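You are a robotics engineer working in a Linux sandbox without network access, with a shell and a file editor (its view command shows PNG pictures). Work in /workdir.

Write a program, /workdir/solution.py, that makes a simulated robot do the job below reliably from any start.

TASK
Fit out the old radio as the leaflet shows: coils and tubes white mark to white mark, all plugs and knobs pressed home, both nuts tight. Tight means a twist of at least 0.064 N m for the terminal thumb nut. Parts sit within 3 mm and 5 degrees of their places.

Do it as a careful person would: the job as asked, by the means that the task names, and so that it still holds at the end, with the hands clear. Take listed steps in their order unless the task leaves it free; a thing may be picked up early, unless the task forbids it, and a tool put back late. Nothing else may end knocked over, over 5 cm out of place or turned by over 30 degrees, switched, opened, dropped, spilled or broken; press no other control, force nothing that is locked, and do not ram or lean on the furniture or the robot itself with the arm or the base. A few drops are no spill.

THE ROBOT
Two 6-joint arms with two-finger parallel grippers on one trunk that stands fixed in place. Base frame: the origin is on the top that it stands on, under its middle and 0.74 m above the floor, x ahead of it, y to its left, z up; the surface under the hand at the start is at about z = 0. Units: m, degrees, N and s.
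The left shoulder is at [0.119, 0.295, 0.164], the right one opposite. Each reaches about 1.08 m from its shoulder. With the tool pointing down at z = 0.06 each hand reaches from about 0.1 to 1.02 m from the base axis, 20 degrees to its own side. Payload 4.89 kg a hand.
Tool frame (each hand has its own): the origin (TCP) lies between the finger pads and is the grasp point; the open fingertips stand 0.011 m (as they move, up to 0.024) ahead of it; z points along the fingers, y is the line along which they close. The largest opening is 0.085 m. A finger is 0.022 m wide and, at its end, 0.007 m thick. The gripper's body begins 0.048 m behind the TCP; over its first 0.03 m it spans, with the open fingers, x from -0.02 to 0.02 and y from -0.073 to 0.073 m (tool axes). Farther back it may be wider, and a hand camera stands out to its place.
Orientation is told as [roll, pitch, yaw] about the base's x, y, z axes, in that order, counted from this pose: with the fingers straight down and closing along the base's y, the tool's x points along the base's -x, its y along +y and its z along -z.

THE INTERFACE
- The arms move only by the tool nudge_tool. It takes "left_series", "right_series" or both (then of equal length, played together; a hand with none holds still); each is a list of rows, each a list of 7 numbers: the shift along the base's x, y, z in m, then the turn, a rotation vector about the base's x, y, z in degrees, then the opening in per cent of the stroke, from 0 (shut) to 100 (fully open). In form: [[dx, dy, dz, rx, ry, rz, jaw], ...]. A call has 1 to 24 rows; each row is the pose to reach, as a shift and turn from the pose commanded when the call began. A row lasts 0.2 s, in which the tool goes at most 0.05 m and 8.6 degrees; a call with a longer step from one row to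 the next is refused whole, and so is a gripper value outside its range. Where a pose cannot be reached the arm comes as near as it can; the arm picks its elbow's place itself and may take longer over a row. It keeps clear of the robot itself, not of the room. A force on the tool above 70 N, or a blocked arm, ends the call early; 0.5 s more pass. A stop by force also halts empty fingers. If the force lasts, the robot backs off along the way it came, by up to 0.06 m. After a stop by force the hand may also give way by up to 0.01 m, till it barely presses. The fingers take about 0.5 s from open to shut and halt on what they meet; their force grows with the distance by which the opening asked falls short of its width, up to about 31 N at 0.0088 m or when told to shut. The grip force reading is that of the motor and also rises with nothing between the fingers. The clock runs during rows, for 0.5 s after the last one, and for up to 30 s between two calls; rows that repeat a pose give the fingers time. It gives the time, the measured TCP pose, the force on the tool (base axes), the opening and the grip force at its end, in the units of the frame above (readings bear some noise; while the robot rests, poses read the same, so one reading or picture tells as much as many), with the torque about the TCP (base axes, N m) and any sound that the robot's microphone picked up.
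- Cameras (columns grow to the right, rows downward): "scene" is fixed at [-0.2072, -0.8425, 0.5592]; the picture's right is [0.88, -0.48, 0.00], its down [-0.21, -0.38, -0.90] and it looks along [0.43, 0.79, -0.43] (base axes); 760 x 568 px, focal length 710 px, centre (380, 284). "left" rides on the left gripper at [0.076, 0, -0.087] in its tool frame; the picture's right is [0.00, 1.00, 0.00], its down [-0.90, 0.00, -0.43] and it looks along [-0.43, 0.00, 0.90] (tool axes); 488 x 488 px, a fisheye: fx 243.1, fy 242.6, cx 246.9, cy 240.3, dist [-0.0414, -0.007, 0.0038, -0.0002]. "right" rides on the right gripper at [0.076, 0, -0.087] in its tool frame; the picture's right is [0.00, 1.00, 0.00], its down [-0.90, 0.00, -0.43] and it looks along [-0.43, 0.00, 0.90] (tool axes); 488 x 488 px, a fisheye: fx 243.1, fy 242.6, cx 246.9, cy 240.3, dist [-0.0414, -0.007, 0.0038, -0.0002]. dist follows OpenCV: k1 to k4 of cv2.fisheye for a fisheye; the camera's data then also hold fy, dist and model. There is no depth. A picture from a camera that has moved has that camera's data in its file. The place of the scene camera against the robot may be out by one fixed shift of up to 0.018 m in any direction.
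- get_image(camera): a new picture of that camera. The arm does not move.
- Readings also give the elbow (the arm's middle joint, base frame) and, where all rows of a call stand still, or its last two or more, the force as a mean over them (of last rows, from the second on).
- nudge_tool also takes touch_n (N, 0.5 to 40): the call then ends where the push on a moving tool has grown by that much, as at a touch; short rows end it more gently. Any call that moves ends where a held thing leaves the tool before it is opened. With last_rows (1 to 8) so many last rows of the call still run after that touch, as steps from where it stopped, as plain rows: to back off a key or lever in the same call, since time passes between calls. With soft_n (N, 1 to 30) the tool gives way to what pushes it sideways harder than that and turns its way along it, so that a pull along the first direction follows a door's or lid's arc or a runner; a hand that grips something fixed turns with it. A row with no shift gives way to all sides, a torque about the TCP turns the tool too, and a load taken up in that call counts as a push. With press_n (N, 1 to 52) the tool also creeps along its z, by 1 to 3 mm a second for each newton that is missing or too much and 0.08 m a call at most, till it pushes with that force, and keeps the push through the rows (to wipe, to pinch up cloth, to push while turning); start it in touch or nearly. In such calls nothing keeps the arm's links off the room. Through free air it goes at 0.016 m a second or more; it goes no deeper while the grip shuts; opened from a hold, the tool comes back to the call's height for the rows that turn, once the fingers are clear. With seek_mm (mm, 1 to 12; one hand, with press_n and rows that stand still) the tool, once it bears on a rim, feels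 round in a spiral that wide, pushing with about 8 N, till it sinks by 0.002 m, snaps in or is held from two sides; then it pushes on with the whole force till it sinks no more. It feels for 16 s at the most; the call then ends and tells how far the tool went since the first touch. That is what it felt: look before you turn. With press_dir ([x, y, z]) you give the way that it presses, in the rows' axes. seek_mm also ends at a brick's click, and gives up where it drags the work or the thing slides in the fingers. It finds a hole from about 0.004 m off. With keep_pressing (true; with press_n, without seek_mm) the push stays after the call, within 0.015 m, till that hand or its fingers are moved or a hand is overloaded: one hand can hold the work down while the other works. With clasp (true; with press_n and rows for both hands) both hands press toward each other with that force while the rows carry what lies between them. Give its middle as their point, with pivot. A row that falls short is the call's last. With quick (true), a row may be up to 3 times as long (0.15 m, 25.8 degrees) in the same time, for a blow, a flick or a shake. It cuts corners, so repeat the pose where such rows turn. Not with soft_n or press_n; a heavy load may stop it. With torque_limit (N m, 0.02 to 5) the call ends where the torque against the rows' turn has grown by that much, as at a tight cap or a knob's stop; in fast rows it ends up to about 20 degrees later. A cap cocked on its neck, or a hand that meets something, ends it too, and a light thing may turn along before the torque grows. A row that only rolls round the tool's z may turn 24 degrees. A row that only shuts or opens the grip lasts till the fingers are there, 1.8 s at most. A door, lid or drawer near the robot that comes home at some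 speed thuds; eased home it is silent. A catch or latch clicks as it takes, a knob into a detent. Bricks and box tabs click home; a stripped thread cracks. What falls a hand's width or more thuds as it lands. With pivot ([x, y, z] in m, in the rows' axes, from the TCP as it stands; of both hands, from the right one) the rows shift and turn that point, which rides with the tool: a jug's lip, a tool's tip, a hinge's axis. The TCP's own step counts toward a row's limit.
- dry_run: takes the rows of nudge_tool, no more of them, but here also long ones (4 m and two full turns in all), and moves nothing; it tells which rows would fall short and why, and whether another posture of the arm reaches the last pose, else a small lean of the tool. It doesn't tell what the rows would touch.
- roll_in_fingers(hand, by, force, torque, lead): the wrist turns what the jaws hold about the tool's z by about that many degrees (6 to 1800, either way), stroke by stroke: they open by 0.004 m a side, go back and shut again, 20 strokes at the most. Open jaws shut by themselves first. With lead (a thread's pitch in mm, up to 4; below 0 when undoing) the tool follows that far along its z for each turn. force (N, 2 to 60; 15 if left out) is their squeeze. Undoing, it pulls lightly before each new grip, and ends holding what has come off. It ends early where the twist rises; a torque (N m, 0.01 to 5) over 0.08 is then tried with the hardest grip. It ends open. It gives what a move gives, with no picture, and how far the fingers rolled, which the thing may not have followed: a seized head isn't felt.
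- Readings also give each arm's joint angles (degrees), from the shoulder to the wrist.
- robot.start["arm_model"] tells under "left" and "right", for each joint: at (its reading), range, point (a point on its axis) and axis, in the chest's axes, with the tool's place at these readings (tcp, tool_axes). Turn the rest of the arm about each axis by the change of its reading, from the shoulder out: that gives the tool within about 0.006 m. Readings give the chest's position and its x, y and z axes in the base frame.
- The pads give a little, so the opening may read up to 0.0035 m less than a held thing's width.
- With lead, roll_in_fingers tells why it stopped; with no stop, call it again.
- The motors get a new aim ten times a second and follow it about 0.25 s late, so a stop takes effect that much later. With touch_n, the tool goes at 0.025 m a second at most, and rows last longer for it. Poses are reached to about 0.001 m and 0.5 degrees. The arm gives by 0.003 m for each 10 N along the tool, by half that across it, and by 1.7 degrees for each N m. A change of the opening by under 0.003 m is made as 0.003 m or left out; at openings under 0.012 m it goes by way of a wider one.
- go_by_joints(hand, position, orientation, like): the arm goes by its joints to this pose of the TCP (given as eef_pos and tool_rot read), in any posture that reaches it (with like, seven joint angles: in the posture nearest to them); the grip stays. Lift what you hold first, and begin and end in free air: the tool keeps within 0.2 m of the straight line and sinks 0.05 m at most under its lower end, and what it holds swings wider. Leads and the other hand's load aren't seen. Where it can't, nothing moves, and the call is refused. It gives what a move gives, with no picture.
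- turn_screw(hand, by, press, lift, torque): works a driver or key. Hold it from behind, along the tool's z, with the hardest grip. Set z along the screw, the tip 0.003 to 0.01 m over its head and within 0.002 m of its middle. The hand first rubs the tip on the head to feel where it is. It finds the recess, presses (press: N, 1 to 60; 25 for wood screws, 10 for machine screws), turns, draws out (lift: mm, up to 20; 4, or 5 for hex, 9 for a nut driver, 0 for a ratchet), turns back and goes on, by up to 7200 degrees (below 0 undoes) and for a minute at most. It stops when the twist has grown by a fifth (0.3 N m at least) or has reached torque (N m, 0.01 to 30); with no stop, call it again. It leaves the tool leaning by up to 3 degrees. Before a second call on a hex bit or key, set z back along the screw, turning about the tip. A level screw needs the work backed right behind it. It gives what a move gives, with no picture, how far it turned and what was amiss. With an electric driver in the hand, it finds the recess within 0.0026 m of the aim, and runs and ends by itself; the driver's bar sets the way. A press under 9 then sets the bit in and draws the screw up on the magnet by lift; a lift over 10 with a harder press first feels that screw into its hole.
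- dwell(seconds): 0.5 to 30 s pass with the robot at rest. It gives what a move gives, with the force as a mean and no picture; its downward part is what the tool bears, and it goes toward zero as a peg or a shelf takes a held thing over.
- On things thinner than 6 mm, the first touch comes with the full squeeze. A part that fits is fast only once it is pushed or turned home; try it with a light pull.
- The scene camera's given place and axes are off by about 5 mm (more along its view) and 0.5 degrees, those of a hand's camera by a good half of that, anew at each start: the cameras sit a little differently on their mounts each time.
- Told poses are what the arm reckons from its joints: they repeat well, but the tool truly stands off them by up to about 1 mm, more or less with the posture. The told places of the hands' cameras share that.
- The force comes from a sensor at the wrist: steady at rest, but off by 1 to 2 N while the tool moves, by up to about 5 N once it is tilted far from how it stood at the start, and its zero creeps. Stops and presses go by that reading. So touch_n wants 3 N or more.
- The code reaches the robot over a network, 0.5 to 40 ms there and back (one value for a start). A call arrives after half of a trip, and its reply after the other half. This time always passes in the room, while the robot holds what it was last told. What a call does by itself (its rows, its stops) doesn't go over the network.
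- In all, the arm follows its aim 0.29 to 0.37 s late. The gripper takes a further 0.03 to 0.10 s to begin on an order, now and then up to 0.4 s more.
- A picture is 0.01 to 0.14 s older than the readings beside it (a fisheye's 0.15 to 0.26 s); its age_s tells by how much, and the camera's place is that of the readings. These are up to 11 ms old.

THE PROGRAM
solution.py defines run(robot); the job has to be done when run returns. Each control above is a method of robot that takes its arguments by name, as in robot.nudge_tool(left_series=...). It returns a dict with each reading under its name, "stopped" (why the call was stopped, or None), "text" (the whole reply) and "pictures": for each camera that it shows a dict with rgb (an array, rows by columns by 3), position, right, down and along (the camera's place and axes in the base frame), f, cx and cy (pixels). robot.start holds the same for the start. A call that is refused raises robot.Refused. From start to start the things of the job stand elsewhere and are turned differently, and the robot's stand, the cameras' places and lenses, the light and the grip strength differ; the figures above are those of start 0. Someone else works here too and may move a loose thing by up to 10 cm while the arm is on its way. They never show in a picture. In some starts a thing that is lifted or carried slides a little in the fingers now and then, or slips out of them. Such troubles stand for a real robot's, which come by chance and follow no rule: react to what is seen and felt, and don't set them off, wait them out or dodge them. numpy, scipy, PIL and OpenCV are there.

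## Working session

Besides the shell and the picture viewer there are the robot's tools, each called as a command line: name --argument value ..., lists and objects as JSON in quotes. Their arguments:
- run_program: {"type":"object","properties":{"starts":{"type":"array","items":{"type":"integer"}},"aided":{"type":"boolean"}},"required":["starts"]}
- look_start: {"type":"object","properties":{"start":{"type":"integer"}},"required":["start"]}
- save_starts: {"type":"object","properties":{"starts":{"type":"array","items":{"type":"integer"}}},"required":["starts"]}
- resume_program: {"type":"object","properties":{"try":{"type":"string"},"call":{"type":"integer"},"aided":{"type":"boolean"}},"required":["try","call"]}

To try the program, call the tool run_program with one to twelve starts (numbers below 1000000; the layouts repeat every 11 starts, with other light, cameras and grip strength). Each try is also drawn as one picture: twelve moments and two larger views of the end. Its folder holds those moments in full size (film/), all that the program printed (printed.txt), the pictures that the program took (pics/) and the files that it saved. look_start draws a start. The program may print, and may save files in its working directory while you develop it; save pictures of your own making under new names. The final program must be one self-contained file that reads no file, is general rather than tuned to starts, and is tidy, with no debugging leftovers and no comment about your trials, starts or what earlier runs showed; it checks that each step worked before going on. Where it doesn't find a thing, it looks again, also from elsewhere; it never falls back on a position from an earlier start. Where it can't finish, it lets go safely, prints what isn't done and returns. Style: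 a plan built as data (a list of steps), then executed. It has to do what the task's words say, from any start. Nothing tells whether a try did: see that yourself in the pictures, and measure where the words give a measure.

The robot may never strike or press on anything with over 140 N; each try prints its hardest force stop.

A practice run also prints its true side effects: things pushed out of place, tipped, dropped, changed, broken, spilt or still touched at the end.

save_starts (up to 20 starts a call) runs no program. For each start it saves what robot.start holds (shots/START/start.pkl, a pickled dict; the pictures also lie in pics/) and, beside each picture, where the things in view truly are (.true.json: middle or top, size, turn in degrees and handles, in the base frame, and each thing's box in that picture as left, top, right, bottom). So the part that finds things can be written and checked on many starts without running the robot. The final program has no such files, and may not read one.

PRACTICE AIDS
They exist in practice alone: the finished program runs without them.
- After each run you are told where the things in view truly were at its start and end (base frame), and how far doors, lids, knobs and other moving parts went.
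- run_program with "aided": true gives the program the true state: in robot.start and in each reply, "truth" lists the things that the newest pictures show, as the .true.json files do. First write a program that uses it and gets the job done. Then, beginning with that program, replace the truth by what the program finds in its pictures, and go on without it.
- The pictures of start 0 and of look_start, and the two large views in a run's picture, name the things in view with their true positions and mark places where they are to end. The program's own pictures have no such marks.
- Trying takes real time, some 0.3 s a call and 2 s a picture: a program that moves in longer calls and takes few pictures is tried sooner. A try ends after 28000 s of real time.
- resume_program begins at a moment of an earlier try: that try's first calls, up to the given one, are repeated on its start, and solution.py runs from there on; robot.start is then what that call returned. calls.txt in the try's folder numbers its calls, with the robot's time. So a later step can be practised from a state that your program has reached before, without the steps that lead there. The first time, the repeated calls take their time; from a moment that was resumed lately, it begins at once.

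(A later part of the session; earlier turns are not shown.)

```bash
cd /workdir; cat dev/c1_vision.py dev/c2_shapes.py
```

```text
# ---------------------------------------------------------------------------------------------
# Pictures, and fitting a thing's edges to them
# ---------------------------------------------------------------------------------------------

class View:
    """A hand camera's picture, with where both hands were and what the robot hides in it."""

    def __init__(self, picture, hand, tools, balls, mounts):
        self.hand, self.tools, self.mounts = hand, tools, mounts
        self.rgb = np.asarray(picture["rgb"], np.uint8)
        self.tone = cv2.GaussianBlur(np.sqrt(self.rgb + np.float32(5)), (0, 0), 0.7)
        self.focal = np.array([picture["f"], picture["fy"]])
        self.middle = np.array([picture["cx"], picture["cy"]])
        self.lens = np.append(np.array(picture["dist"])[::-1], 1.0)
        self.depth = np.full(self.rgb.shape[:2], 9.0, np.float32)
        self.depth = self.behind(balls).depth

    def behind(self, balls):
        """The same view, with what lies behind the balls counted as hidden."""
        view, layer = copy.copy(self), np.full_like(self.depth, 9.0)
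        centres = apply(inverse(self.place()), balls[:, :3])
        ring = circle((0, 0, 0), 1, 14)[0]
        for i in np.argsort(-norm(centres)):
            distance, radius = norm(centres[i]), balls[i, 3]
            if distance > 1.3 * radius and centres[i, 2] > 0.2 * distance:
                rim = apply(frame(centres[i], centres[i], X), ring * 1.05 * radius - Z * radius ** 2 / distance)
                cv2.fillConvexPoly(layer, np.round(self.pixels(rim)).astype(np.int32), float(distance))
        view.depth = np.minimum(self.depth, layer)
        return view

    def place(self, carrier=None):
        """The camera's pose in the base frame, or in the tool frame of the hand named as carrier."""
        place = self.tools[self.hand] @ self.mounts[self.hand]
        return place if carrier is None else inverse(self.tools[carrier]) @ place

    def pixels(self, local):
        off_axis = np.maximum(norm(local[..., :2]), 1e-9)
        angle = np.arctan2(off_axis, local[..., 2])
        scale = angle * np.polyval(self.lens, angle ** 2) / off_axis
        return local[..., :2] * scale[..., None] * self.focal + self.middle

    def sample(self, image, pixels):
        flat = pixels.reshape(-1, 2).astype(np.float32)
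        padded = np.resize(flat, (len(flat) // 512 + 1, 512, 2))
        values = cv2.remap(image, padded, None, cv2.INTER_LINEAR)
        return values.reshape(-1, *image.shape[2:])[:len(flat)].reshape(*pixels.shape[:-1], *image.shape[2:])

    def sees(self, local):
        """Which points (camera frame) lie in the picture and are not hidden."""
        pixels = self.pixels(local)
        size = len(self.depth)
        inside = (norm(pixels - self.middle) < 0.5 * size) & (abs(pixels - size / 2).max(-1) < size / 2 - 6)
        cells = np.clip(np.round(pixels).astype(int), 0, size - 1)
        return inside & (self.depth[cells[..., 1], cells[..., 0]] > norm(local))


def circle(middle, radius, count):
    """Points on a level circle, and its direction at each."""
    angles = (np.arange(count) + 0.5) * 2 * np.pi / count
    out = np.stack([np.cos(angles), np.sin(angles), 0 * angles], -1)
    return np.add(middle, radius * out), np.cross(Z, out)


def stretch(a, b, count):
    """Points on a straight line, and its direction at each."""
    return np.linspace(a, b, count + 2)[1:-1], np.tile(unit(np.subtract(b, a)), (count, 1))


def oblong(middle, half_x, half_y, count_x, count_y):
    corners = np.add(middle, np.array([(-1, -1, 0), (1, -1, 0), (1, 1, 0), (-1, 1, 0)]) * (half_x, half_y, 0))
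    return [stretch(corners[i], corners[(i + 1) % 4], count_y if i % 2 else count_x) for i in range(4)]


def edge_rows(lines, contrast=0):
    """Rows of point, direction and contrast (+1: brighter on the left of the direction, -1: darker)."""
    return np.vstack([np.column_stack([p, d, np.full(len(p), contrast)]) for p, d in lines])


def sight_lines(points, eye):
    """Samples along the way from each point toward the eye."""
    steps = np.array([1.5, 3, 5, 8, 11, 15, 20, 26, 33, 41, 50, 60, 72, 86, 102]) / 1000
    return points[:, None] + unit(eye - points)[:, None] * steps[:, None]


def unblocked(points, eye, solids):
    """Which points the solids leave in sight."""
    lines, free = sight_lines(points, eye), np.ones(len(points), bool)
    for solid in solids:
        near = np.flatnonzero(free & (norm(points - solid.place[:3, 3]) < 0.11 + norm(solid.half)))
        free[near] = solid.distance(lines[near]).min(-1) > -0.0004
    return free


def find_edges(view, local, directions, contrast, reach):
    """Search across each expected edge: its normal, how far off the edge lies (pixels), its weight."""
    pixels = view.pixels(local)
    along = unit(view.pixels(local + 1e-4 * directions) - pixels)
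    normal = np.stack([-along[:, 1], along[:, 0]], -1)
    steps = np.arange(-reach - 1.5, reach + 1.51, 0.5)
    across = pixels[:, None] + steps[:, None] * normal[:, None]
    profile = np.mean([view.sample(view.tone, across + k * along[:, None]) for k in (-0.8, 0, 0.8)], 0)
    change, steps = profile[:, :-3] - profile[:, 3:], steps[:-3] + 0.75
    strength = np.where(contrast[:, None] == 0, norm(change),
                        np.maximum(change.sum(-1) * contrast[:, None], 0) / 1.7)
    middle = strength[:, 1:-1]
    peaks = (middle >= strength[:, :-2]) & (middle > strength[:, 2:])
    merit = peaks * np.minimum(middle, 2.5) * np.exp(-0.6 * (steps[1:-1] / reach) ** 2)
    best, rows = merit.argmax(1) + 1, np.arange(len(pixels))
    before, peak, after = (strength[rows, best + k] for k in (-1, 0, 1))
    offset = steps[best] + 0.25 * (before - after) / np.minimum(before - 2 * peak + after, -1e-6)
    return normal, offset, np.clip((peak - 0.35) / 0.9, 0, 1) * (merit.max(1) > 0)


def nudged(place, change):
    return place @ pose(change[:3], turn(change[3:6]))


def fit(shape, place, views, sigma, reaches=(5, 3, 2, 1.5), carrier=None, camera_sigma=None):
    """Move a shape from `place` till its edges lie on those in the views.

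    `sigma` is how far it may be off along and about its own axes. With `camera_sigma`, the first
    view's camera may be off as well. Returns the pose, the share of its edges that were found there,
    and the change to that camera.
    """
    spread = np.concatenate([sigma, np.full(6, 1e-9) if camera_sigma is None else camera_sigma]) + 1e-9
    probe = np.tile([1e-5] * 3 + [1e-2] * 3, 2)
    change, support = np.zeros(12), 0.0

    def relative(view, values):
        camera = view.place(carrier)
        if view.hand == views[0].hand:
            camera = nudged(camera, values[6:])
        return inverse(camera) @ nudged(place, values)

    for reach in reaches:
        slopes, offsets, weights = [], [], []
        for view in views:
            now = relative(view, change)
            eye = inverse(now)[:3, 3]
            edges = shape.edges(eye)
            edges = edges[view.sees(apply(now, edges[:, :3]))]
            if len(edges) == 0:
                continue
            local = apply(now, edges[:, :3])
            normal, offset, weight = find_edges(view, local, edges[:, 3:6] @ now[:3, :3].T, edges[:, 6], reach)
            pixels, slope = view.pixels(local), np.zeros((len(edges), 12))
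            for i in np.flatnonzero(spread > 1e-8):
                moved = view.pixels(apply(relative(view, change + probe * np.eye(12)[i]), edges[:, :3]))
                slope[:, i] = ((moved - pixels) * normal).sum(-1) / probe[i] * spread[i]
            slopes.append(slope)
            offsets.append(offset)
            weights.append(weight)
        if sum(map(len, offsets)) < 12:
            return place, 0.0, np.zeros(6)
        slope, offset, weight = np.vstack(slopes), np.concatenate(offsets), np.concatenate(weights)
        step = np.zeros(12)
        for width in (1.0, 0.7, 0.5, 0.4, 0.4, 0.4):
            trust = weight / (1 + ((offset - slope @ step) / (width * reach)) ** 2) ** 2 / reach
            step = np.linalg.solve(slope.T @ (slope * trust[:, None]) + np.eye(12),
                                   slope.T @ (trust * offset) - change / spread)
        change += step * spread
        support = float(np.mean(weight * np.exp(-0.5 * ((offset - slope @ step) / 0.8) ** 2)))
    return nudged(place, change), support, change[6:]


# ---------------------------------------------------------------------------------------------
# The shapes of the radio and its parts (tables in mm)
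# ---------------------------------------------------------------------------------------------

class Turned:
    """A round body about an upright axis, given by its outline as (height, radius) pairs."""

    def __init__(self, outline, at=(0, 0), spacing=2.5):
        self.heights, self.radii = np.array(outline, float).T * MM
        low, high = self.heights[0], self.heights[-1]
        self.foot = np.append(at, 0) * MM
        self.place = pose(self.foot + Z * (low + high) / 2)
        self.half = np.array([self.radii.max(), self.radii.max(), (high - low) / 2])
        self.stations = np.array([
            (z0 + (z1 - z0) * share, r0 + (r1 - r0) * share, (r1 - r0) / (z1 - z0))
            for (z0, r0), (z1, r1) in zip(outline, outline[1:]) if z1 > z0
            for share in np.linspace(0, 1, int((z1 - z0) / spacing) + 3)[1:-1]]) * (MM, MM, 1)

    def radius(self, height):
        return np.interp(height, self.heights, self.radii)

    def distance(self, points):
        local = (points - self.place[:3, 3]) @ self.place[:3, :3]
        radius = self.radius(local[..., 2] + self.heights[0] + self.half[2])
        over = np.stack([norm(local[..., :2]) - radius, abs(local[..., 2]) - self.half[2]], -1)
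        return norm(np.maximum(over, 0)) + np.minimum(over.max(-1), 0)

    def ring(self, height, radius=None, count=None):
        radius = self.radius(height * MM) if radius is None else radius * MM
        return circle(self.foot + Z * height * MM, radius, count or int(12 + radius / MM))

    def contour(self, eye):
        """Its outline as seen from the eye; rows of stretches that have none hold NaN."""
        eye = eye - self.foot
        height, radius, slope = np.tile(self.stations, (2, 1)).T
        cosine = (radius + slope * (eye[2] - height)) / max(norm(eye[:2]), 1e-6)
        swing = np.arccos(np.where(abs(cosine) < 0.95, cosine, np.nan)) * np.repeat([1, -1], len(self.stations))
        angle = np.arctan2(eye[1], eye[0]) + swing
        out = np.stack([np.cos(angle), np.sin(angle), 0 * angle], -1)
        return self.foot + radius[:, None] * out + height[:, None] * Z, unit(slope[:, None] * out + Z)


class Shape:
    """Bodies that hide what lies behind them, and the edges that show on them."""

    def __init__(self, bodies, *marks):
        self.bodies, self.marks = bodies, np.vstack(marks)

    def lines(self, eye):
        contours = [edge_rows([body.contour(eye)]) for body in self.bodies if isinstance(body, Turned)]
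        return np.vstack([self.marks] + contours)

    def edges(self, eye):
        lines = self.lines(eye)
        lines = lines[np.isfinite(lines[:, 0])]
        return lines[unblocked(lines[:, :3], eye, self.bodies)]


BOARD, SOCKET_TOP = (180, 88, 25), 41
SOCKETS = [((i - 2.5) * 56, 52) for i in range(6)]
DRUMS = [((-128, -42), 29, 51), ((-42, -42), 29, 51), ((40, -46), 19, 39)]
POSTS, COLLAR_TOP, POST_TOP = [(100, -48), (150, -48)], 37, 48
PIN_OFFSET, PIN_LENGTH, SHAFT_LENGTH = 5.66, 13, 15
BELLY = 0.063  # where along a plug it is widest


def block(x, y, half_x, half_y, top):
    return Solid(pose(np.array((x, y, top / 2)) * MM), np.array((half_x, half_y, top / 2)) * MM)


def patch(x, y, z, half_x, half_y, count_x, count_y):
    return oblong(np.array((x, y, z)) * MM, half_x * MM, half_y * MM, count_x, count_y)


def radio_shape():
    """The radio: x runs along the row of sockets, whose white marks face -y."""
    bodies, plain, bright, dark = [block(0, 0, *BOARD)], [], [], []
    for index, (x, y) in enumerate(SOCKETS):
        bodies.append(block(x, y, 19, 19, SOCKET_TOP))
        plain += patch(x, y, SOCKET_TOP, 19, 19, 4, 4)
        bright += patch(x, y - 15.15, SOCKET_TOP + 0.1, 2.25, 4.6, 2, 2)
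        (plain if index in (0, 2, 3) else bright).extend(patch(x, y - 29, BOARD[2] + 0.3, 16.3, 6.5, 5, 3))
        for u, (v, radius) in itertools.product((-1, 1), ((-1, 1.8), (1, 1.5))):
            hole = np.array((x + u * PIN_OFFSET, y + v * PIN_OFFSET, SOCKET_TOP))
            dark.append(circle(hole * MM, radius * MM, 4))
    for at, radius, top in DRUMS:
        drum = Turned([(27, radius), (top, radius)], at, 7)
        bodies += [drum, Turned([(top, 3), (top + SHAFT_LENGTH - 2, 3)], at, 4)]
        plain.append(drum.ring(top, count=30))
    for x, y in POSTS:
        post = Turned([(BOARD[2], 8.9), (28, 8.9), (28, 7), (COLLAR_TOP, 7)], (x, y), 20)
        bodies += [post, Turned([(COLLAR_TOP, 2.2), (POST_TOP - 2, 2.2)], (x, y), 4)]
        plain += [post.ring(BOARD[2], count=10), post.ring(COLLAR_TOP, count=10)]
        bright += patch(x, y - 22.1, BOARD[2] + 0.3, 14.7, 6.2, 5, 3)
    return Shape(bodies, edge_rows(plain), edge_rows(bright, 1), edge_rows(dark, -1))


def round_shape(outline, rings):
    body = Turned(outline)
    return Shape([body], edge_rows([body.ring(*ring) for ring in rings]))


def bored(shape, radius):
    """The shape with a dark hole through it."""
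    body = shape.bodies[0]
    holes = [edge_rows([body.ring(body.heights[end] / MM, radius, 10)], side) for end, side in ((0, 1), (-1, -1))]
    return Shape(shape.bodies, shape.marks, *holes)


def keyed(shape):
    """A coil or tube with its white mark, which faces +x; z runs up from its foot."""
    out = shape.bodies[0].radii[0] / MM + 0.3
    corners = np.array([(out, y, z) for y, z in ((2.5, 1), (2.5, 16.4), (-2.5, 16.4), (-2.5, 1))]) * MM
    mark = [stretch(a, b, count) for a, b, count in zip(corners, corners[1:], (8, 2, 8))]
    return Shape(shape.bodies, shape.marks, edge_rows(mark, 1))


RADIO = radio_shape()
HOLDER = Shape([block(0, 0, 86, 60, 20)], edge_rows(patch(0, 0, 20, 86, 60, 16, 12)))
LEAFLET = [Solid(pose(axes=turn(Y * 30)) @ pose((0.04, 0, 0.153)), np.array((0.044, 0.216, 0.156)))]
COIL = round_shape([(0, 15.8), (22.5, 15.8), (22.5, 16.5), (57.5, 16.5), (57.5, 15.8), (62.3, 15.8),
                    (62.3, 18), (65.7, 18)], [(0,), (22.5, 16.5), (57.5, 16.5), (62.3, 18), (65.7,)])
TUBE = round_shape([(0, 15), (24, 15), (24, 12.4), (34, 14.4), (43.2, 16), (52, 17.3), (60, 18.4), (66, 18.3),
                    (72, 16.2), (78, 11.8), (84, 11.3), (89, 7), (91, 0)], [(0,), (24, 15), (43.2,)])
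DIAL = round_shape([(0, 35), (1.6, 35), (10, 17.3), (23, 17.3), (25, 15.3)], [(1.6, 35, 60), (25, 15.3, 30)])
KNOB = round_shape([(0, 21), (1, 21), (8, 11.6), (23, 11.6), (25, 10.2)], [(1, 21, 50), (25, 10.2, 30)])
NUT = bored(round_shape([(0, 8.8), (10.8, 8.8)], [(0,), (10.8,)]), 2.3)
```

```bash
cd /workdir; cat dev/c3_kinds.py dev/d1_grips.py
```

```text
# ---------------------------------------------------------------------------------------------
# Colours, and how each thing looks from above
# ---------------------------------------------------------------------------------------------

# Middle and spread of log(red / green), log(blue / green) and log(green), each counted from the mat's.
TINTS = {
    "mat": ((0.0, 0.0, -0.1), (0.07, 0.07, 0.45)),
    "red": ((1.2, 0.0, -0.5), (0.33, 0.3, 0.9)),
    "green": ((-0.52, -0.33, 0.05), (0.22, 0.22, 0.7)),
    "brown": ((0.56, -0.07, -0.4), (0.18, 0.17, 0.6)),
    "amber": ((0.38, -0.6, 0.0), (0.16, 0.33, 0.8)),
    "brass": ((0.33, -0.35, 0.5), (0.15, 0.4, 0.9)),
    "glass": ((0.17, 0.15, 0.15), (0.08, 0.08, 0.5)),
    "black": ((0.23, 0.08, -0.95), (0.1, 0.11, 0.5)),
    "wood": ((0.38, -0.15, 0.4), (0.11, 0.11, 0.4)),
    "board": ((0.5, 0.08, -0.2), (0.22, 0.14, 0.8)),
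    "paper": ((0.22, 0.07, 0.55), (0.09, 0.11, 0.35)),
}


def likeness(colour, tint):
    middle, spread = TINTS[tint]
    off = (colour - np.float32(middle)) / np.float32(spread)
    return np.exp(-0.5 * np.einsum("ijk,ijk->ij", off, off))


def bar(low, high, outer, inner=-1):
    """A region (mm) from low to high along a thing and, on both sides, from inner to outer across it."""
    return lambda u, v: (u > low) & (u < high) & (abs(v) < outer) & (abs(v) > inner)


def band(inner, outer):
    return lambda u, v: (np.hypot(u, v) >= inner) & (np.hypot(u, v) < outer)


def coil_look(tint):
    return [(tint, bar(-8, 22, 12), 0.6), ("brown", bar(-30, -13, 11), 0.3), ("mat", bar(-30, 30, 29, 23), 0.1)]


def tube_look(base, bulb):
    return [(base, bar(-44, -23, 11), 0.3), (bulb, bar(1, 37, 11), 0.4), ("thing", bar(-44, 40, 11), 0.15),
            ("mat", bar(-44, 30, 29, 23), 0.15)]


RADIO_LOOK = [("board", bar(-175, 175, 83), 0.3), ("thing", bar(-175, 175, 83), 0.4),
              ("mat", bar(-180, 180, 108, 96), 0.2), ("mat", lambda u, v: bar(-88, 88, 200, 188)(v, u), 0.1)]
HOLDER_LOOK = [("wood", bar(-83, 83, 57), 0.3), ("thing", bar(-83, 83, 57), 0.4),
               ("mat", bar(-86, 86, 74, 66), 0.15), ("mat", lambda u, v: bar(-60, 60, 100, 92)(v, u), 0.15)]
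LEAFLET_LOOK = [("paper", bar(0, 10, 205), 0.3), ("thing", bar(0, 24, 205), 0.3), ("mat", bar(-12, -2, 205), 0.2),
                ("mat", bar(0, 14, 236, 216), 0.2)]


@dataclass(eq=False)
class Kind:
    """A kind of part. Held from above, its foot is `hold` mm from the TCP and the jaws stand `width`
    mm apart; a plug lies on its side and is picked up by its base, `base` mm wide."""
    name: str
    shape: Shape
    look: list
    hold: float
    width: float
    base: float = 0
    reversible: bool = False  # it looks the same upside down

    @property
    def body(self):
        return self.shape.bodies[0]

    @property
    def length(self):
        return self.body.heights[-1]

    @property
    def tilt(self):
        """How far its axis leans from the upright when it rests as it should."""
        return 88 if self.base else 0

    @cached_property
    def skin(self):
        """Points on its surface and in its core."""
        return np.vstack([circle(Z * height, radius * share, count)[0]
                          for height, radius in zip(self.body.heights, self.body.radii)
                          for share, count in ((1, 12), (0.5, 4), (0, 1))])

    def paint(self):
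        """Its tints, each with points inside the part over which it shows."""
        if self.base:
            u, v = np.mgrid[-42:43:6, :1].reshape(2, -1)
            points = np.column_stack([v, v, u + self.length / MM / 2]) * MM
        else:
            u, v = np.mgrid[-3:4, -3:4].reshape(2, -1) * self.body.half[0] / MM / 3.5
            points = np.column_stack([u, v, np.full_like(u, 5)]) * MM
        return [(tint, points[region(u, v)]) for tint, region, _ in self.look if tint not in ("mat", "thing")]

    def girth(self, along, reach):
        """Its greatest width within `reach` of a place along its axis (all in mm)."""
        return 2 * self.body.radius((along + np.arange(-reach, reach + 1)) * MM).max() / MM

    def middle(self, place):
        return apply(place, Z * self.length / 2)

    def tip(self, place):
        """The point that meets the seat first."""
        return apply(place, -Z * PIN_LENGTH * MM * bool(self.base))

    def resting(self, middle, angle):
        """Its pose when it rests on the mat as it should."""
        if not self.base:
            return pose((*middle[:2], 0))
        axis = turn(Z * angle) @ turn(Y * self.tilt) @ Z
        return frame((*(middle[:2] - axis[:2] * self.length / 2), self.base / 2 * MM), axis, Z)

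    def tipped(self, middle, angle, tilt):
        """Its pose when it touches the table at a tilt."""
        place = pose((*middle[:2], 0), turn(Z * angle) @ turn(Y * tilt))
        return shifted(place, -Z * apply(place, self.skin)[:, 2].min())

    def reversed(self, place):
        """The pose that fills the same room the other way up."""
        return place @ pose(Z * self.length, turn(Y * 180))

    def balls(self, place):
        """Balls that cover a part of this kind."""
        radius = self.body.half[0]
        if self.base:
            balls = [(0, 0, z, 1.05 * radius) for z in np.linspace(0.002, self.length - 0.01, 7)]
        else:
            balls = [(*point, 0.007) for point in circle(0.005 * Z, radius - 0.005, 14)[0]]
            balls.append((0, 0, self.length / 2, self.width / 2 * MM))
        balls = np.array(balls)
        return np.column_stack([apply(place, balls[:, :3]), balls[:, 3]])


GREEN_COIL = Kind("green coil", COIL, coil_look("green"), 54, 35.5, 31.5)
RED_COIL = Kind("red coil", COIL, coil_look("red"), 54, 35.5, 31.5)
DETECTOR = Kind("detector tube", TUBE, tube_look("amber", "amber"), 65, 35.5, 30.2)
AMPLIFIER = Kind("amplifier tube", TUBE, tube_look("black", "glass"), 65, 35.5, 30.2)
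TUNING_DIAL = Kind("tuning dial", DIAL, [("black", band(19, 32), 0.7), ("mat", band(40, 46), 0.3)], 33.5, 33.7)
FILAMENT_KNOB = Kind("filament knob", KNOB, [("black", band(11, 19), 0.55), ("mat", band(25, 31), 0.45)], 33, 24)
THUMB_NUT = Kind("thumb nut", NUT, [("thing", band(0, 7), 0.45), ("brass", band(3, 7), 0.15),
                                    ("mat", band(13, 19), 0.4)], 25.7, 18, reversible=True)


@dataclass(eq=False)
class Part:
    kind: Kind
    place: np.ndarray
    fallen: bool = False  # it does not rest on the mat as it should

    @property
    def middle(self):
        return self.kind.middle(self.place)


# ---------------------------------------------------------------------------------------------
# Choosing how to take hold
# ---------------------------------------------------------------------------------------------

HOVER = 0.065


@dataclass
class Grasp:
    """A way to take a part off the table; one that is not `direct` serves only to lay it elsewhere."""
    part: Part
    tool: np.ndarray
    width: float
    spare: float
    direct: bool
    hand: str = None


def side_grip(width, along=9, depth=12, roll=0, pitch=0, flip=0):
    """The tool across a plug, coming from its +x side, with the camera toward the pins."""
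    axes = turn(Z * roll) @ turn(Y * pitch) @ frame((0, 0, 0), -X, -Z)[:3, :3] @ turn(Z * flip)
    return backed(pose(Z * along * MM, axes), finger_reach(width) - depth * MM)


def top_grip(kind, yaw=0, pitch=0):
    """The tool over a part's top; when it leans, the fingertips go no lower than when it is upright."""
    reach = finger_reach(kind.width * MM)
    tips = pointing_down(Z * (kind.hold * MM - reach + 0.011 * abs(np.sin(np.radians(pitch)))), yaw)
    return backed(tips @ pose(axes=turn(Y * pitch)), reach)


def top_grasps(part):
    """The ways to take a knob or a nut, each with what speaks against it."""
    for yaw, pitch, spare in itertools.product(range(0, 360, 15), (0, -15, 15, -28, 28), (16, 8)):
        grasp = Grasp(part, part.place @ top_grip(part.kind, yaw, pitch), part.kind.width * MM, spare * MM, not pitch)
        yield (pitch != 0) * 8 + abs(pitch) / 10 + (spare < 16), grasp


def side_grasps(part):
    """The same for a plug that lies on its side."""
    kind, level = part.kind, frame(part.place[:3, 3], part.place[:3, 2], Z)
    spots = [(9, kind.base, 0), (4, kind.base, 1), (-13, 14.5, 4)]
    spots += [(along, kind.girth(along, 11), 9) for along in (38, 60, kind.length / MM)]
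    for (along, width, cost), depth, roll, pitch, flip, spare in itertools.product(
            spots, (12, 7), (0, -15, 15, -30, 30), (0, 20, -20, 40), (0, 180), (16, 8)):
        if along == 9 or (abs(pitch) < 30 and (along > 0 or (pitch == 0 and abs(roll) < 20))):
            cost += abs(roll) / 10 + abs(pitch) / 12 + flip / 180 + (depth < 12) + (spare < 16)
            tool = level @ side_grip(width * MM, along, depth, roll, pitch, flip)
            yield cost, Grasp(part, tool, width * MM, spare * MM, along < 20)


def turning_grasps(part):
    """The same for a part that has to be turned over: the nearer the hand is to its top, the better."""
    kind, spots = part.kind, (9 if part.kind.base else 1, 0.66 * part.kind.length / MM)
    for along, pitch, depth in itertools.product(spots, range(-60, 61 if kind.base else 91, 15), (9, 6, 4)):
        width = kind.girth(along, 5) * MM
        tools, balls = [side_grip(width, along, depth, roll, pitch, 180) for roll in range(0, 360, 20)], hand_balls(width)
        if (kind.body.distance(apply(tools[0], balls[:, :3])) - balls[:, 3]).min() > -0.002:
            for tool, spare in itertools.product(tools, (14, 8)):
                cost = 27 + pitch / 5 + 12 * (pitch > 60) - depth + (spare < 14)
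                yield cost, Grasp(part, part.place @ tool, width, spare * MM, False)


def grasps(part):
    ways = side_grasps(part) if part.kind.base else top_grasps(part)
    for cost, grasp in itertools.chain(ways, turning_grasps(part) if part.fallen else ()):
        lean = angle_between(grasp.tool[:3, 2], -Z)
        if lean < 53:
            yield cost + part.fallen * lean / 20, grasp


def lowest(balls, place=np.eye(4)):
    return (apply(place, balls[:, :3])[:, 2] - balls[:, 3]).min()


def crowding(leeway):
    """What speaks against a move that has so little room."""
    return max(0, 7 - leeway / MM) + 8 * max(0, 2 - leeway / MM)


def best_grasp(body, parts, suitable, failed):
    """The best grasp for any of the parts, or None.

    Only the suitable hands can go on with a part, and grasps like those that failed count as worse.
    """
    options = []
    for cost, grasp in itertools.chain(*map(grasps, parts)):
        closed, opened = (hand_balls(gap) for gap in (grasp.width, grasp.width + grasp.spare))
        if lowest(closed, grasp.tool) > 0.0012:
            opened[:, :3] = apply(grasp.tool, opened[:, :3])
            for hand in HANDS:
                shift, angle = apart(body.aim[hand], grasp.tool)
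                across = max(0, grasp.tool[1, 3] * (1 if hand == "right" else -1))
                alike = [apart(miss.tool, grasp.tool) for miss in failed if miss.hand == hand]
                alike = sum(max(0, 10 - off / 0.008 - swing / 6) for off, swing in alike)
                options.append((cost + 2 * shift + angle / 150 + 12 * across + alike + 12 * (hand not in suitable),
                                replace(grasp, hand=hand, direct=grasp.direct and hand in suitable), opened))
    best, limit = None, 70
    for cost, grasp, balls in sorted(options, key=lambda option: option[0]):
        if cost > limit:
            break
        if body.arms[grasp.hand].solve(grasp.tool) is None:
            continue
        if cost + crowding(body.room.gap(balls[None], [grasp.part])[0]) < limit:
            cost += crowding(body.leeway(grasp.hand, [backed(grasp.tool, HOVER), grasp.tool],
                                         grasp.width + grasp.spare, [grasp.part]))
            if cost < limit:
                best, limit = grasp, cost
    return best
```

```bash
cd /workdir; cat dev/d2_scene.py
```

```text
# ---------------------------------------------------------------------------------------------
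# What is where
# ---------------------------------------------------------------------------------------------

BENCH = (-0.04, -0.68), (0.72, 0.72)
SURVEY = [(x, y * side) for side in (1, -1) for x, y in ((0.42, 0.38), (0.24, 0.36), (0.14, 0.15), (0.38, 0.10))]
SECOND_LOOK = [(x, y) for y in (0.45, 0.22, 0, -0.22, -0.5) for x in (0.47, 0.22)]
SURE = 1.15  # colour score plus edge support from which a part counts as found
SURE_FALLEN = 0.8  # the same for the merit of a fallen part


def around(point, radius):
    """Three spots about a point, as far as they are clear of the walls and the trunk."""
    middle = np.clip(point[:2], (0.14, -0.54), (0.47, 0.44))
    return circle((*middle, 0), radius, 3)[0][:, :2]


class Scene:
    """The things on the bench, as the hand cameras show them."""

    def __init__(self, body):
        self.body, self.room = body, body.room
        self.mounts, self.mats = dict.fromkeys(HANDS, CAMERA_MOUNT), {}
        self.radio, self.holder, self.surveyed = None, None, False
        self.loose, self.fitted, self.leaflet_foot = [], [], []
        self.room.solids["leaflet"] = [s for y in (-0.2, 0.2) for s in moved(LEAFLET, pose((0.44, y, 0)))]
        self.room.solids["other work"] = [Solid(pose((0.3, -0.85, 0)), np.array((0.4, 0.22, 0.06)))]

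    def view(self, hand, picture):
        return View(picture, hand, {h: self.body.tool(h) for h in HANDS}, self.body.bare_hull(), self.mounts)

    def look(self, hand):
        self.body.rest(hand, 1)
        return self.view(hand, self.body.robot.get_image(camera=hand)["pictures"][hand])

    def past_fitted(self, view):
        """The view without what the fitted parts and the loads in the hands hide."""
        balls = [part.kind.balls(part.place) for part in self.fitted]
        balls += [np.column_stack([apply(view.tools[hand], load[:, :3]), load[:, 3]])
                  for hand, load in self.body.load.items() if load is not None]
        return view.behind(np.vstack(balls)) if balls else view

    def watch(self, spots, yaw=0.0, heights=(0.285,)):
        """Views from above those of the spots that a hand can get over."""
        views = []
        for x, y in spots:
            near = "left" if y > 0 else "right"
            for height, hand, swing in itertools.product(heights, (near, other(near)), (0, -45, 45, -90, 90, 180)):
                tool = pointing_down((x, y, height), yaw + swing * np.sign(y or 1))
                tool = shifted(tool, -CAMERA_MOUNT[0, 3] * tool[:3, 0])
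                if self.body.load[hand] is None and self.body.leeway(hand, [tool], STROKE) > 0.008:
                    try:
                        self.body.jaw[hand] = STROKE
                        self.body.travel(hand, tool)
                    except Trouble:
                        continue
                    views.append(self.past_fitted(self.look(hand)))
                    break
        return views

    def chart(self, views, height, bounds=BENCH, boards=True):
        """A chart of the views from which everything that is already known has been blanked out."""
        chart = Chart(views, self.mats, height, *bounds)
        chart.erase(self.leaflet_foot)
        for name in ("radio", "holder") if boards else ():
            chart.erase(self.room.solids.get(name, [])[:1])
        return chart

    def find_left_wall(self, views):
        self.mats["left"] = mat_hue(views)
        chart = Chart(views, self.mats, 0, (0.2, 0.3), (0.55, 0.8))
        mat = np.flatnonzero(chart.tints["mat"].sum(0) > 0.5 * np.maximum(chart.seen.sum(0), 40))
        if len(mat):
            self.room.left_wall = chart.points[0, mat[-1], 1] + 0.04

    def find_fixtures(self, views):
        """Find the leaflet, the radio and the tube holder, as far as they are not known yet."""
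        if not self.leaflet_foot:
            for _, middle, angle in self.chart(views, 0.002).matches(LEAFLET_LOOK, range(-6, 7), 1, 0.65):
                place = pose((*middle, 0), turn(Z * angle))
                self.room.solids["leaflet"], self.room.back_wall = moved(LEAFLET, place), middle[0] + 0.21
                self.leaflet_foot = [Solid(place @ pose((0.15, 0, 0)), np.array((0.15, 0.22, 0.01)))]
        if self.radio is None:
            self.set_radio(find_board(self.chart(views, 0.022), views, RADIO, RADIO_LOOK))
        if self.holder is None:
            self.set_holder(find_board(self.chart(views, 0.02), views, HOLDER, HOLDER_LOOK))

    def set_holder(self, place):
        if place is not None:
            self.holder, self.room.solids["holder"] = place, moved(HOLDER.bodies, place)

    def set_radio(self, place):
        if place is not None and self.radio is not None:
            for part in self.fitted:
                self.put(part, place @ inverse(self.radio) @ part.place)
        if place is not None:
            self.radio, self.room.solids["radio"] = place, moved(RADIO.bodies, place)

    def put(self, part, place):
        part.place = place
        self.room.solids[part] = moved(part.kind.shape.bodies, place)

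    def add(self, part, group=None):
        (self.loose if group is None else group).append(part)
        self.put(part, part.place)

    def forget(self, part):
        self.room.solids.pop(part, None)
        self.loose = [known for known in self.loose if known is not part]
        self.fitted = [known for known in self.fitted if known is not part]

    def missing(self, wanted):
        kinds = list(wanted)
        for part in self.loose:
            if part.kind in kinds:
                kinds.remove(part.kind)
        return kinds

    def find_loose(self, views, wanted):
        """Add those of the wanted parts that are not known yet and that the views show."""
        if not self.missing(wanted):
            return
        charts = {True: self.chart(views, 0.018), False: self.chart(views, 0.005)}
        blanked = []
        for kind in dict.fromkeys(self.missing(wanted)):
            for part in self.loose:
                for chart in charts.values() if part not in blanked else ():
                    chart.erase([Solid(pose(b[:3]), np.full(3, b[3] + 0.002), True) for b in part.kind.balls(part.place)])
            blanked = list(self.loose)
            for merit, part in find_parts(charts[bool(kind.base)], views, kind):
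                crowded = any(known.kind is kind and norm(known.middle - part.middle) < 0.8 * kind.width * MM
                              for known in self.loose)
                if merit > SURE and kind in self.missing(wanted) and not crowded:
                    self.add(part)

    def calibrate(self, hand, views):
        """Learn how the hand's camera sits on its mount by turning it above the radio."""
        for height, yaw in itertools.product((0.14, 0.19), sorted(range(-180, 180, 15), key=abs)):
            tools = [pointing_down((*self.radio[:2, 3], height), yaw + swing) for swing in (-90, 0, 90)]
            if self.body.leeway(hand, tools, STROKE) > 0.015:
                break
        self.body.travel(hand, tools[0], tools[1:])
        close = [self.look(hand)]
        for _ in tools[1:]:
            self.body.spin(hand, -90)
            close.append(self.look(hand))
        seen = np.concatenate([hunt_radio(self.radio, view)[0][:3, 3] for view in close])
        slopes = np.vstack([np.hstack([np.eye(3)[:, :2], -view.tools[hand][:3, :3]]) for view in close])
        values = np.linalg.lstsq(slopes, seen, rcond=None)[0]
        if abs(slopes @ values - seen).max() > 0.0015:
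            raise Trouble("the radio is not where it was seen")
        self.mounts[hand] = shifted(self.mounts[hand], values[2:])
        far = best_views([view for view in views if view.hand == hand], self.radio[:3, 3], 3)
        place, support, change = fit(RADIO, pose((*values[:2], 0), self.radio[:3, :3]), close + far,
                                     [0.004, 0.004, 0.0003, 0.1, 0.1, 1], (5, 4, 3, 2, 1.5, 1.5),
                                     camera_sigma=[0.004] * 3 + [0.6] * 3)
        if support < 0.4:
            raise Trouble("the radio is not clear in the pictures")
        self.mounts[hand] = nudged(self.mounts[hand], change)
        self.set_radio(place)

    def survey(self, wanted):
        """Look over the whole bench, calibrate the cameras and find everything."""
        self.radio = None
        views = [self.look(hand) for hand in HANDS] + self.watch(SURVEY[:2])
        self.find_left_wall([view for view in views if view.hand == "left"])
        for spots, yaw in ((SURVEY[2:], 0), (SECOND_LOOK, 90)):
            if self.radio is None or self.holder is None or not self.leaflet_foot:
                views += self.watch(spots, yaw)
                self.mats = {hand: mat_hue([view for view in views if view.hand == hand]) for hand in HANDS}
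                self.find_fixtures(views)
        if self.radio is None:
            raise Trouble("the radio was not found")
        for hand in reversed(HANDS):
            self.calibrate(hand, views)
        self.refit_holder(views)
        self.find_loose(views, wanted)
        self.surveyed = True
        for kind in dict.fromkeys(self.missing(wanted)):
            self.search(kind, wanted)

    def find_radio(self):
        views = self.watch(SURVEY)
        self.set_radio(find_board(self.chart(views, 0.022, boards=False), views, RADIO, RADIO_LOOK))

    def evidence(self, kind, views):
        known = [part.kind.balls(part.place) for part in self.loose]
        return {seen: Evidence(seen, self.mats[seen.hand], kind)
                for seen in (view.behind(np.vstack(known)) if known else view for view in views)}

    def examine(self, kind, guesses, solids):
        """Look closely at a spot; returns the part if one of the guesses for it holds up."""
        views = self.watch(around(kind.middle(guesses[0]), 0.055), heights=(0.11, 0.16, 0.22, 0.285))
        evidence = self.evidence(kind, views)
        merit, place = max((judge_fallen(kind, guess, evidence, solids) for guess in guesses), key=lambda entry: entry[0])
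        if merit < SURE_FALLEN:
            return None
        middle = kind.middle(place)
        if oddness(kind, place) < 0.01:
            resting = kind.resting(middle, heading(place[:3, 2]))
            if norm(kind.middle(resting) - middle) < 0.004:
                return Part(kind, fit_resting(kind, resting, views)[0])
            if not kind.base:
                place = fit(kind.shape, pose(middle - Z * kind.length / 2), views, [0.002] * 3 + [0] * 3)[0]
        return Part(kind, place, fallen=True)

    def find_fallen(self, views, kind, last):
        """Add a part of a kind, however it lies, if the views show it; `last` is its pose when it was lost."""
        solids = [solid for group in self.room.solids.values() for solid in group]
        evidence = self.evidence(kind, views)
        chart = self.chart(list(evidence), 0.02, boards=False)
        chart.erase([Solid(pose((self.room.back_wall + 0.2, 0, 0)), np.array((0.25, 1, 0.01)))])
        guesses = guess_fallen(kind, chart, evidence, solids)
        guesses += [part.place for merit, part in find_parts(self.chart(list(evidence), 0.01), views, kind)]
        judged = sorted((judge_fallen(kind, guess, evidence, solids) for guess in guesses), key=lambda entry: -entry[0])
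        guesses = [place for merit, place in judged if merit > SURE_FALLEN - 0.2]
        for _ in range(3):
            near = [norm(kind.middle(place) - kind.middle(guesses[0])) < 0.025 for place in guesses]
            part = self.examine(kind, list(itertools.compress(guesses, near)), solids) if guesses else None
            if part is not None:
                if kind.reversible and last is not None and part.place[:3, 2] @ last[:3, 2] < -0.5:
                    part = Part(kind, kind.reversed(part.place), fallen=True)
                return self.add(part)
            guesses = [place for place, tried in zip(guesses, near) if not tried]

    def search(self, kind, wanted, last=None):
        """Look again for a wanted part that is not known: where it was lost first, then everywhere."""
        views = []
        if last is not None and kind in self.missing(wanted):
            views += self.watch(around(last[:3, 3], 0.075))
            self.find_fallen(views, kind, last)
        for spots, yaw in ((SURVEY, 0), (SECOND_LOOK, 90)):
            if kind in self.missing(wanted):
                views += self.watch(spots, yaw)
                for part in self.loose:
                    if not part.fallen:
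                        self.forget(part)
                self.find_loose(views, wanted)
            if kind in self.missing(wanted):
                self.find_fallen(views, kind, last)

    def confirm(self, part, view):
        """Check a part in a close view and correct its place; false if it is no longer there."""
        kind, view = part.kind, self.past_fitted(view)
        if part.fallen:
            place, support, _ = fit(kind.shape, part.place, [view], [0.0005] * 3 + [0.5, 0.5, 0], (3, 2, 1.5))
            there = support > 0.25
        else:
            place, support = fit_resting(kind, part.place, [view])
            middle = kind.middle(place)
            chart = Chart([view], self.mats, middle[2] if kind.base else 0.005, middle[:2] - 0.08, middle[:2] + 0.08)
            score = max([score for score, at, _ in chart.matches(kind.look, [heading(place[:3, 2])])
                         if norm(at - middle[:2]) < 0.02], default=0)
            there = support > 0.6 or (support > 0.3 and score > 0.5)
        if there:
            self.put(part, place)
        return there

    def refit_holder(self, views):
        if self.holder is not None:
            place, support, _ = fit(HOLDER, self.holder, views, [0.003, 0.003, 0.0002, 0, 0, 1], (4, 3, 2, 1.5))
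            self.set_holder(place if support > 0.4 else None)

    def refit_radio(self, view):
        """Correct the radio's place in a close view; false if it is no longer there."""
        view, sigma = self.past_fitted(view), [0.003, 0.003, 0.0007, 0.1, 0.1, 0.4]
        place, support, _ = fit(RADIO, self.radio, [view], sigma, (5, 3, 2, 1.5, 1.5))
        if support < 0.5:
            start = hunt_radio(self.radio, view)[0]
            place, support, _ = max((place, support, _), fit(RADIO, shifted(start, -start[2, 3] * Z), [view], sigma),
                                    key=lambda entry: entry[1])
        if support > 0.3:
            self.set_radio(place)
        return support > 0.3
```

```bash
cd /workdir; cat dev/d3_hands.py
```

```text
# ---------------------------------------------------------------------------------------------
# Picking up, handing over and inspecting
# ---------------------------------------------------------------------------------------------

MEETINGS = list(itertools.product((0.2, 0.25), (0.33, 0.29, 0.37), (0, -0.06, 0.06), (45, 32, 58)))
LOOK_ROUND = (-150, -90, -30, 30, 90, 150)  # wrist angles at which a plug is shown to the other hand
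SWINGS = (0, 12, -12, 25, -25, 40, -40, 55, -55, 70, -70, 85, -85)  # how a plug may have turned in the fingers
LANDING_TILTS = (0, 20, 40, 95, 180)


@dataclass
class Hold:
    """A part in a hand: its pose in the tool frame, and what is to happen to it next."""
    hand: str
    kind: Kind
    grip: np.ndarray
    stage: str


def centred(grip):
    """Where a part ends up when the jaws close on it; its x axis then faces a hand that is beside it."""
    beside = abs(grip[2, 2]) < 0.75
    return frame(grip[:3, 3] * (1, 0, 1), grip[:3, 2] * (1, 0, 1), -Z if beside else X)


def viewpoint(kind, place):
    """From where the free hand looks at a plug's pins and base."""
    return backed(place @ side_grip(kind.base * MM), 0.04)


def find_mark(kind, grip, views, carrier):
    """The angle about a plug's axis at which its white mark is, or None.

    Glare runs along the whole base, the mark only along its lower part.
    """
    angles = np.arange(0, 360, 2)
    out = np.stack([np.cos(np.radians(angles)), np.sin(np.radians(angles)), 0 * angles], -1)
    points = out[:, None] * kind.base / 2 * MM + np.array([5, 8, 11, 14, 18.5, 20, 21.5])[:, None] * Z * MM
    score = np.zeros(len(angles))
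    for view in views:
        relative = inverse(view.place(carrier)) @ grip
        facing = (out * unit((inverse(relative)[:3, 3] - points[:, 2]) * (1, 1, 0))).sum(-1)
        white = view.sample(view.tone, view.pixels(apply(relative, points))).min(-1)
        contrast = np.clip(white[:, :4].min(1) - white[:, 4:].mean(1), 0, None)
        score += contrast * np.clip(3 * facing - 0.8, 0, 1)
    score = ndimage.uniform_filter1d(score, 11, mode="wrap")
    best = angles[score.argmax()]
    return float(best) if score.max() > 1 + 1.5 * score[abs(wrap(angles - best)) > 40].max() else None


class Handler:
    """Brings a part from the bench into a grip from above in which its pose is known."""

    def __init__(self, body, scene):
        self.body, self.scene = body, scene
        self.hold, self.lost_at = None, None
        self.suitable, self.failed = HANDS, []

    def note(self, hand, kind, grip, stage):
        self.hold = Hold(hand, kind, grip, stage)
        self.body.load = {hand: kind.balls(grip), other(hand): None}

    def shut(self, hand, width):
        """Close the jaws on something of about that width; if there is nothing, open them again."""
        before = self.body.jaw[hand]
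        self.body.grip(hand, 0)
        found = abs(self.body.gap(hand) - width) < 0.0055
        if not found:
            self.body.grip(hand, before)
        return found

    def give_up(self):
        """From now on the part no longer counts as held."""
        self.body.load[self.hold.hand], self.hold = None, None

    def let_go(self, spare=0.01):
        hand = self.hold.hand
        self.give_up()
        self.body.grip(hand, self.body.gap(hand) + spare)

    def lose(self, part):
        """From now on it is not known where the part is."""
        self.lost_at = part.place
        self.scene.forget(part)

    def notice_loss(self):
        if self.hold and (self.body.gap(self.hold.hand) < 0.008 or self.body.squeeze(self.hold.hand) < 5):
            print(f"The {self.hold.kind.name} has slipped out of the {self.hold.hand} hand.")
            self.lost_at = self.body.tool(self.hold.hand) @ self.hold.grip
            self.let_go(0.02)

    def refit(self, views, sigma, grip=None):
        """The held part's pose in the tool frame as the views show it, and the support for that."""
        hold = self.hold
        start = hold.grip if grip is None else grip
        return fit(hold.kind.shape, start, views, sigma, (9, 6, 4, 3, 2, 1.5), hold.hand)[:2]

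    def locate(self, views):
        """The same for a plug that is held from the side, where it can swing between the fingers."""
        grip, fits = self.hold.grip, []
        pinch = pose(apply(grip, Z * ((0.012 * Z - grip[:3, 3]) @ grip[:3, 2])))
        for angle in SWINGS:
            start = pinch @ pose(axes=turn(Y * angle)) @ inverse(pinch) @ grip
            fits.append(self.refit(views, [0.005, 0.001, 0.005, 1, 8, 0], start))
            if fits[0][1] > 0.4:
                break
        best = max(fits, key=lambda entry: entry[1])
        return best if best[1] > max(0.45, fits[0][1] + 0.12) else fits[0]

    def approach(self, grasp):
        """Hover over a part and look at it closely; returns the corrected grasp pose."""
        body, part, hand, tool = self.body, grasp.part, grasp.hand, grasp.tool
        body.jaw[hand] = grasp.width + grasp.spare
        for _ in range(3):
            body.travel(hand, backed(tool, HOVER), [tool])
            before = part.place
            if not self.scene.confirm(part, self.scene.look(hand)):
                self.lose(part)
                raise Trouble("it is no longer where it was seen")
            tool = part.place @ inverse(before) @ tool
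            if body.leeway(hand, [backed(tool, HOVER), tool], body.jaw[hand], [part]) < -0.004:
                raise Trouble("there is no room for the fingers")
            if norm(part.middle - part.kind.middle(before)) < 0.003:
                return tool
        raise Trouble("its place is not clear")

    def choose(self, kind, wanted):
        """A grasp for a part of the kind. One that has fallen comes first, as it may be in the way."""
        if self.lost_at is not None or self.scene.missing([kind]):
            self.scene.search(kind, wanted, self.lost_at)
            self.lost_at = None
        parts = [part for part in self.scene.loose if part.kind is kind]
        for some in ([part for part in parts if part.fallen], parts):
            grasp = best_grasp(self.body, some, self.suitable, self.failed)
            if grasp is not None:
                self.failed.append(grasp)
                return grasp
        raise Trouble("it cannot be reached" if parts else "it was not found")

    def pick(self, kind, wanted):
        body, grasp = self.body, self.choose(kind, wanted)
        hand, part, tool = grasp.hand, grasp.part, self.approach(grasp)
        body.settle(hand, backed(tool, 0.045))
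        if body.feel(hand, tool) < 0.0025 and self.shut(hand, grasp.width):
            self.scene.forget(part)
            stage = "lay down" if not grasp.direct else "hand over" if kind.base else "fit"
            self.note(hand, kind, centred(inverse(body.tool(hand)) @ part.place), stage)
            if part.fallen and body.held_down(hand, 15):
                self.let_go(grasp.spare)
        if self.hold is None:
            self.lose(part)
            body.glide(hand, backed(tool, HOVER))
            raise Trouble("the fingers did not get it")
        lifted = max(backed(tool, HOVER), shifted(tool, HOVER * Z),
                     key=lambda end: min(body.leeway(hand, [blend(tool, end, 0.15), end]), 0.003))
        body.glide(hand, lifted, 0.08)

    def landings(self, tilt):
        """The ways to bring the held part down on a free spot at a tilt, best first: its pose and the tool's."""
        body, kind, grip = self.body, self.hold.kind, self.hold.grip
        fingers, here = hand_balls(body.gap(self.hold.hand)), body.tool(self.hold.hand)
        spots = [(x, y, body.room.gap(np.array([[[x, y, 0.02, 0.055]]]))[0])
                 for x, y in itertools.product(np.arange(0.2, 0.48, 0.03), np.arange(-0.51, 0.5, 0.03))]
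        options = []
        for angle, spin in itertools.product(range(0, 360, 45), (0, 180)):
            place = kind.resting(np.zeros(2), angle) if tilt == kind.tilt else kind.tipped(np.zeros(2), angle, tilt)
            tool = spun(place, spin) @ inverse(grip)
            lift = max(0.001 - lowest(fingers, tool), 0)
            if lift < 0.007 and angle_between(tool[:3, 2], -Z) < 66:
                swing = apart(here, tool)[1]
                options += [(norm(here[:2, 3] - (x, y)) + swing / 1000 - 15 * space, shifted(place, (x, y, 0)),
                             shifted(tool, (x, y, lift))) for x, y, space in spots if space > -0.01]
        return [option[1:] for option in sorted(options, key=lambda option: option[0])]

    def lay_down(self):
        """Lay the held part on the mat, as nearly the right way up as the hand can.

        A plug comes in aslant, in case it hangs.
        """
        body, hand, kind = self.body, self.hold.hand, self.hold.kind
        tilts = (kind.tilt,) if kind.base else LANDING_TILTS
        for tilt, place, tool in ((tilt, *landing) for tilt in tilts for landing in self.landings(tilt)):
            way = [shifted(tool, 0.09 * (Z + place[:3, 2]) if kind.base else HOVER * Z), shifted(tool, 0.022 * Z), tool]
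            again = place @ side_grip(kind.base * MM) if kind.base else pose(place[:3, 3]) @ top_grip(kind, 0)
            if (body.leeway(hand, way) > 0.009 and body.leeway(hand, [tool, shifted(tool, HOVER * Z)], STROKE) > 0.009
                    and max(body.leeway(h, [backed(again, HOVER), again], 0.055) for h in self.suitable) > 0.009):
                break
        else:
            raise Trouble("there is no free spot to lay it down")
        body.travel(hand, way[0], way[1:])
        body.glide(hand, way[1], 0.05)
        body.feel(hand, shifted(tool, -0.002 * Z), 12 if kind.base else 5, 0.015)
        self.let_go(0.016)
        if tilt == kind.tilt:
            self.scene.add(Part(kind, place))
        else:
            self.lost_at = place
        body.glide(hand, shifted(tool, HOVER * Z))

    def meeting(self, kind, top_hand, base_grip=None):
        """A pose for a plug between the hands: one comes from its top, the other from its +x side."""
        body, base_hand = self.body, other(top_hand)
        for height, x, y, rise in MEETINGS:
            axis = turn(X * rise) @ Y * (1, 1 if top_hand == "left" else -1, 1)
            place = frame((x, y, height), axis, Z)
            top, looking = place @ top_grip(kind), viewpoint(kind, place)
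            giving = looking if base_grip is None else place @ inverse(base_grip)
            ways = [(top_hand, [backed(top, 0.09), top]), (base_hand, [giving, backed(giving, 0.04)]),
                    (base_hand, [looking, backed(looking, 0.05)])]
            if all(body.leeway(hand, poses, STROKE) > 0.006 for hand, poses in ways):
                return place
        raise Trouble("the hands find no place to meet")

    def hand_over(self):
        """The other hand takes the plug by its top."""
        body, scene, hold = self.body, self.scene, self.hold
        giver, taker, kind = hold.hand, other(hold.hand), hold.kind
        place = self.meeting(kind, taker, hold.grip)
        body.travel(giver, place @ inverse(hold.grip))
        body.jaw[taker] = kind.width * MM + 0.022
        body.travel(taker, backed(place @ top_grip(kind), 0.09), alone=False)
        grip, support = self.locate([scene.look(giver), scene.look(taker)])
        hold.stage, body.load[giver] = "lay down", np.vstack([body.load[giver], kind.balls(grip)])
        if support < 0.25 or apart(grip, hold.grip)[1] > 30:
            raise Trouble("it does not lie in the fingers as it should")
        place = body.tool(giver) @ grip
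        tool = place @ top_grip(kind)
        body.glide(taker, backed(tool, 0.06))
        if body.feel(taker, tool, 7) > 0.004 or not self.shut(taker, kind.width * MM):
            body.glide(taker, backed(tool, 0.09))
            raise Trouble("the other hand missed it")
        self.note(taker, kind, centred(inverse(body.tool(taker)) @ place), "inspect")
        body.grip(giver, 0.058)
        body.glide(giver, backed(body.aim[giver], 0.04))

    def present(self):
        """Hold the plug in front of the free hand's camera."""
        body, hand, kind = self.body, self.hold.hand, self.hold.kind
        place = frame(*(body.tool(hand) @ self.hold.grip)[:3, [3, 2]].T, Z)
        if place[2, 2] > 0.9 or body.leeway(other(hand), [viewpoint(kind, place)], STROKE) < 0:
            place = self.meeting(kind, hand)
            body.travel(hand, place @ top_grip(kind))
        body.jaw[other(hand)] = STROKE
        body.travel(other(hand), viewpoint(kind, place), alone=False)

    def show(self, wrists):
        """The free hand's views of the plug at some angles of the wrist that holds it."""
        views = []
        for wrist in wrists:
            self.body.face(self.hold.hand, wrist)
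            views.append(self.scene.look(other(self.hold.hand)))
        return views

    def inspect(self):
        """Turn the plug before the free hand's camera to find its pose and its white mark."""
        body, hold = self.body, self.hold
        hand, kind, slack = hold.hand, hold.kind, [0.0015] * 3 + [0.1] * 3
        self.present()
        views = self.show(LOOK_ROUND)
        grip = fit(kind.shape, hold.grip, views, [0.003, 0.003, 0.004, 4, 4, 0], (8, 5, 3, 2, 1.5), hand, slack)[0]
        angle = find_mark(kind, grip, views, hand)
        if angle is None:
            raise Trouble("its white mark was not found")
        grip = spun(grip, angle)
        eye = heading((inverse(grip) @ views[-1].place(hand))[:3, 3])
        views += self.show(sorted((wrap(body.wrist_after(hand, aside - eye)) for aside in (-38, 38)), reverse=True))
        body.glide(other(hand), backed(body.aim[other(hand)], 0.05))
        grip, support, _ = fit(keyed(kind.shape), grip, views, [0.001, 0.001, 0.001, 1, 1, 5],
                               (3, 2, 1.5, 1.5), hand, slack)
        if support < 0.3:
            raise Trouble("its pose in the fingers is not clear")
        self.note(hand, kind, grip, "fit")

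    def hand_back(self):
        """The free hand takes the plug by its base again, turned so that the next grip will differ."""
        body, hold = self.body, self.hold
        giver, taker, kind = hold.hand, other(hold.hand), hold.kind
        self.present()
        facing = heading(body.tool(giver)[:3, :3].T @ body.tool(taker)[:3, 2])
        body.face(giver, body.wrist_after(giver, facing + 60))
        place = frame(*(body.tool(giver) @ hold.grip)[:3, [3, 2]].T, Z)
        tool = place @ side_grip(kind.base * MM)
        body.grip(taker, 0.055)
        if body.feel(taker, tool, 7) > 0.004 or not self.shut(taker, kind.base * MM):
            body.glide(taker, backed(tool, 0.06))
            raise Trouble("the other hand missed it")
        self.note(taker, kind, centred(inverse(body.tool(taker)) @ place), "hand over")
        body.grip(giver, 0.058)
        body.glide(giver, backed(body.aim[giver], 0.09))
```

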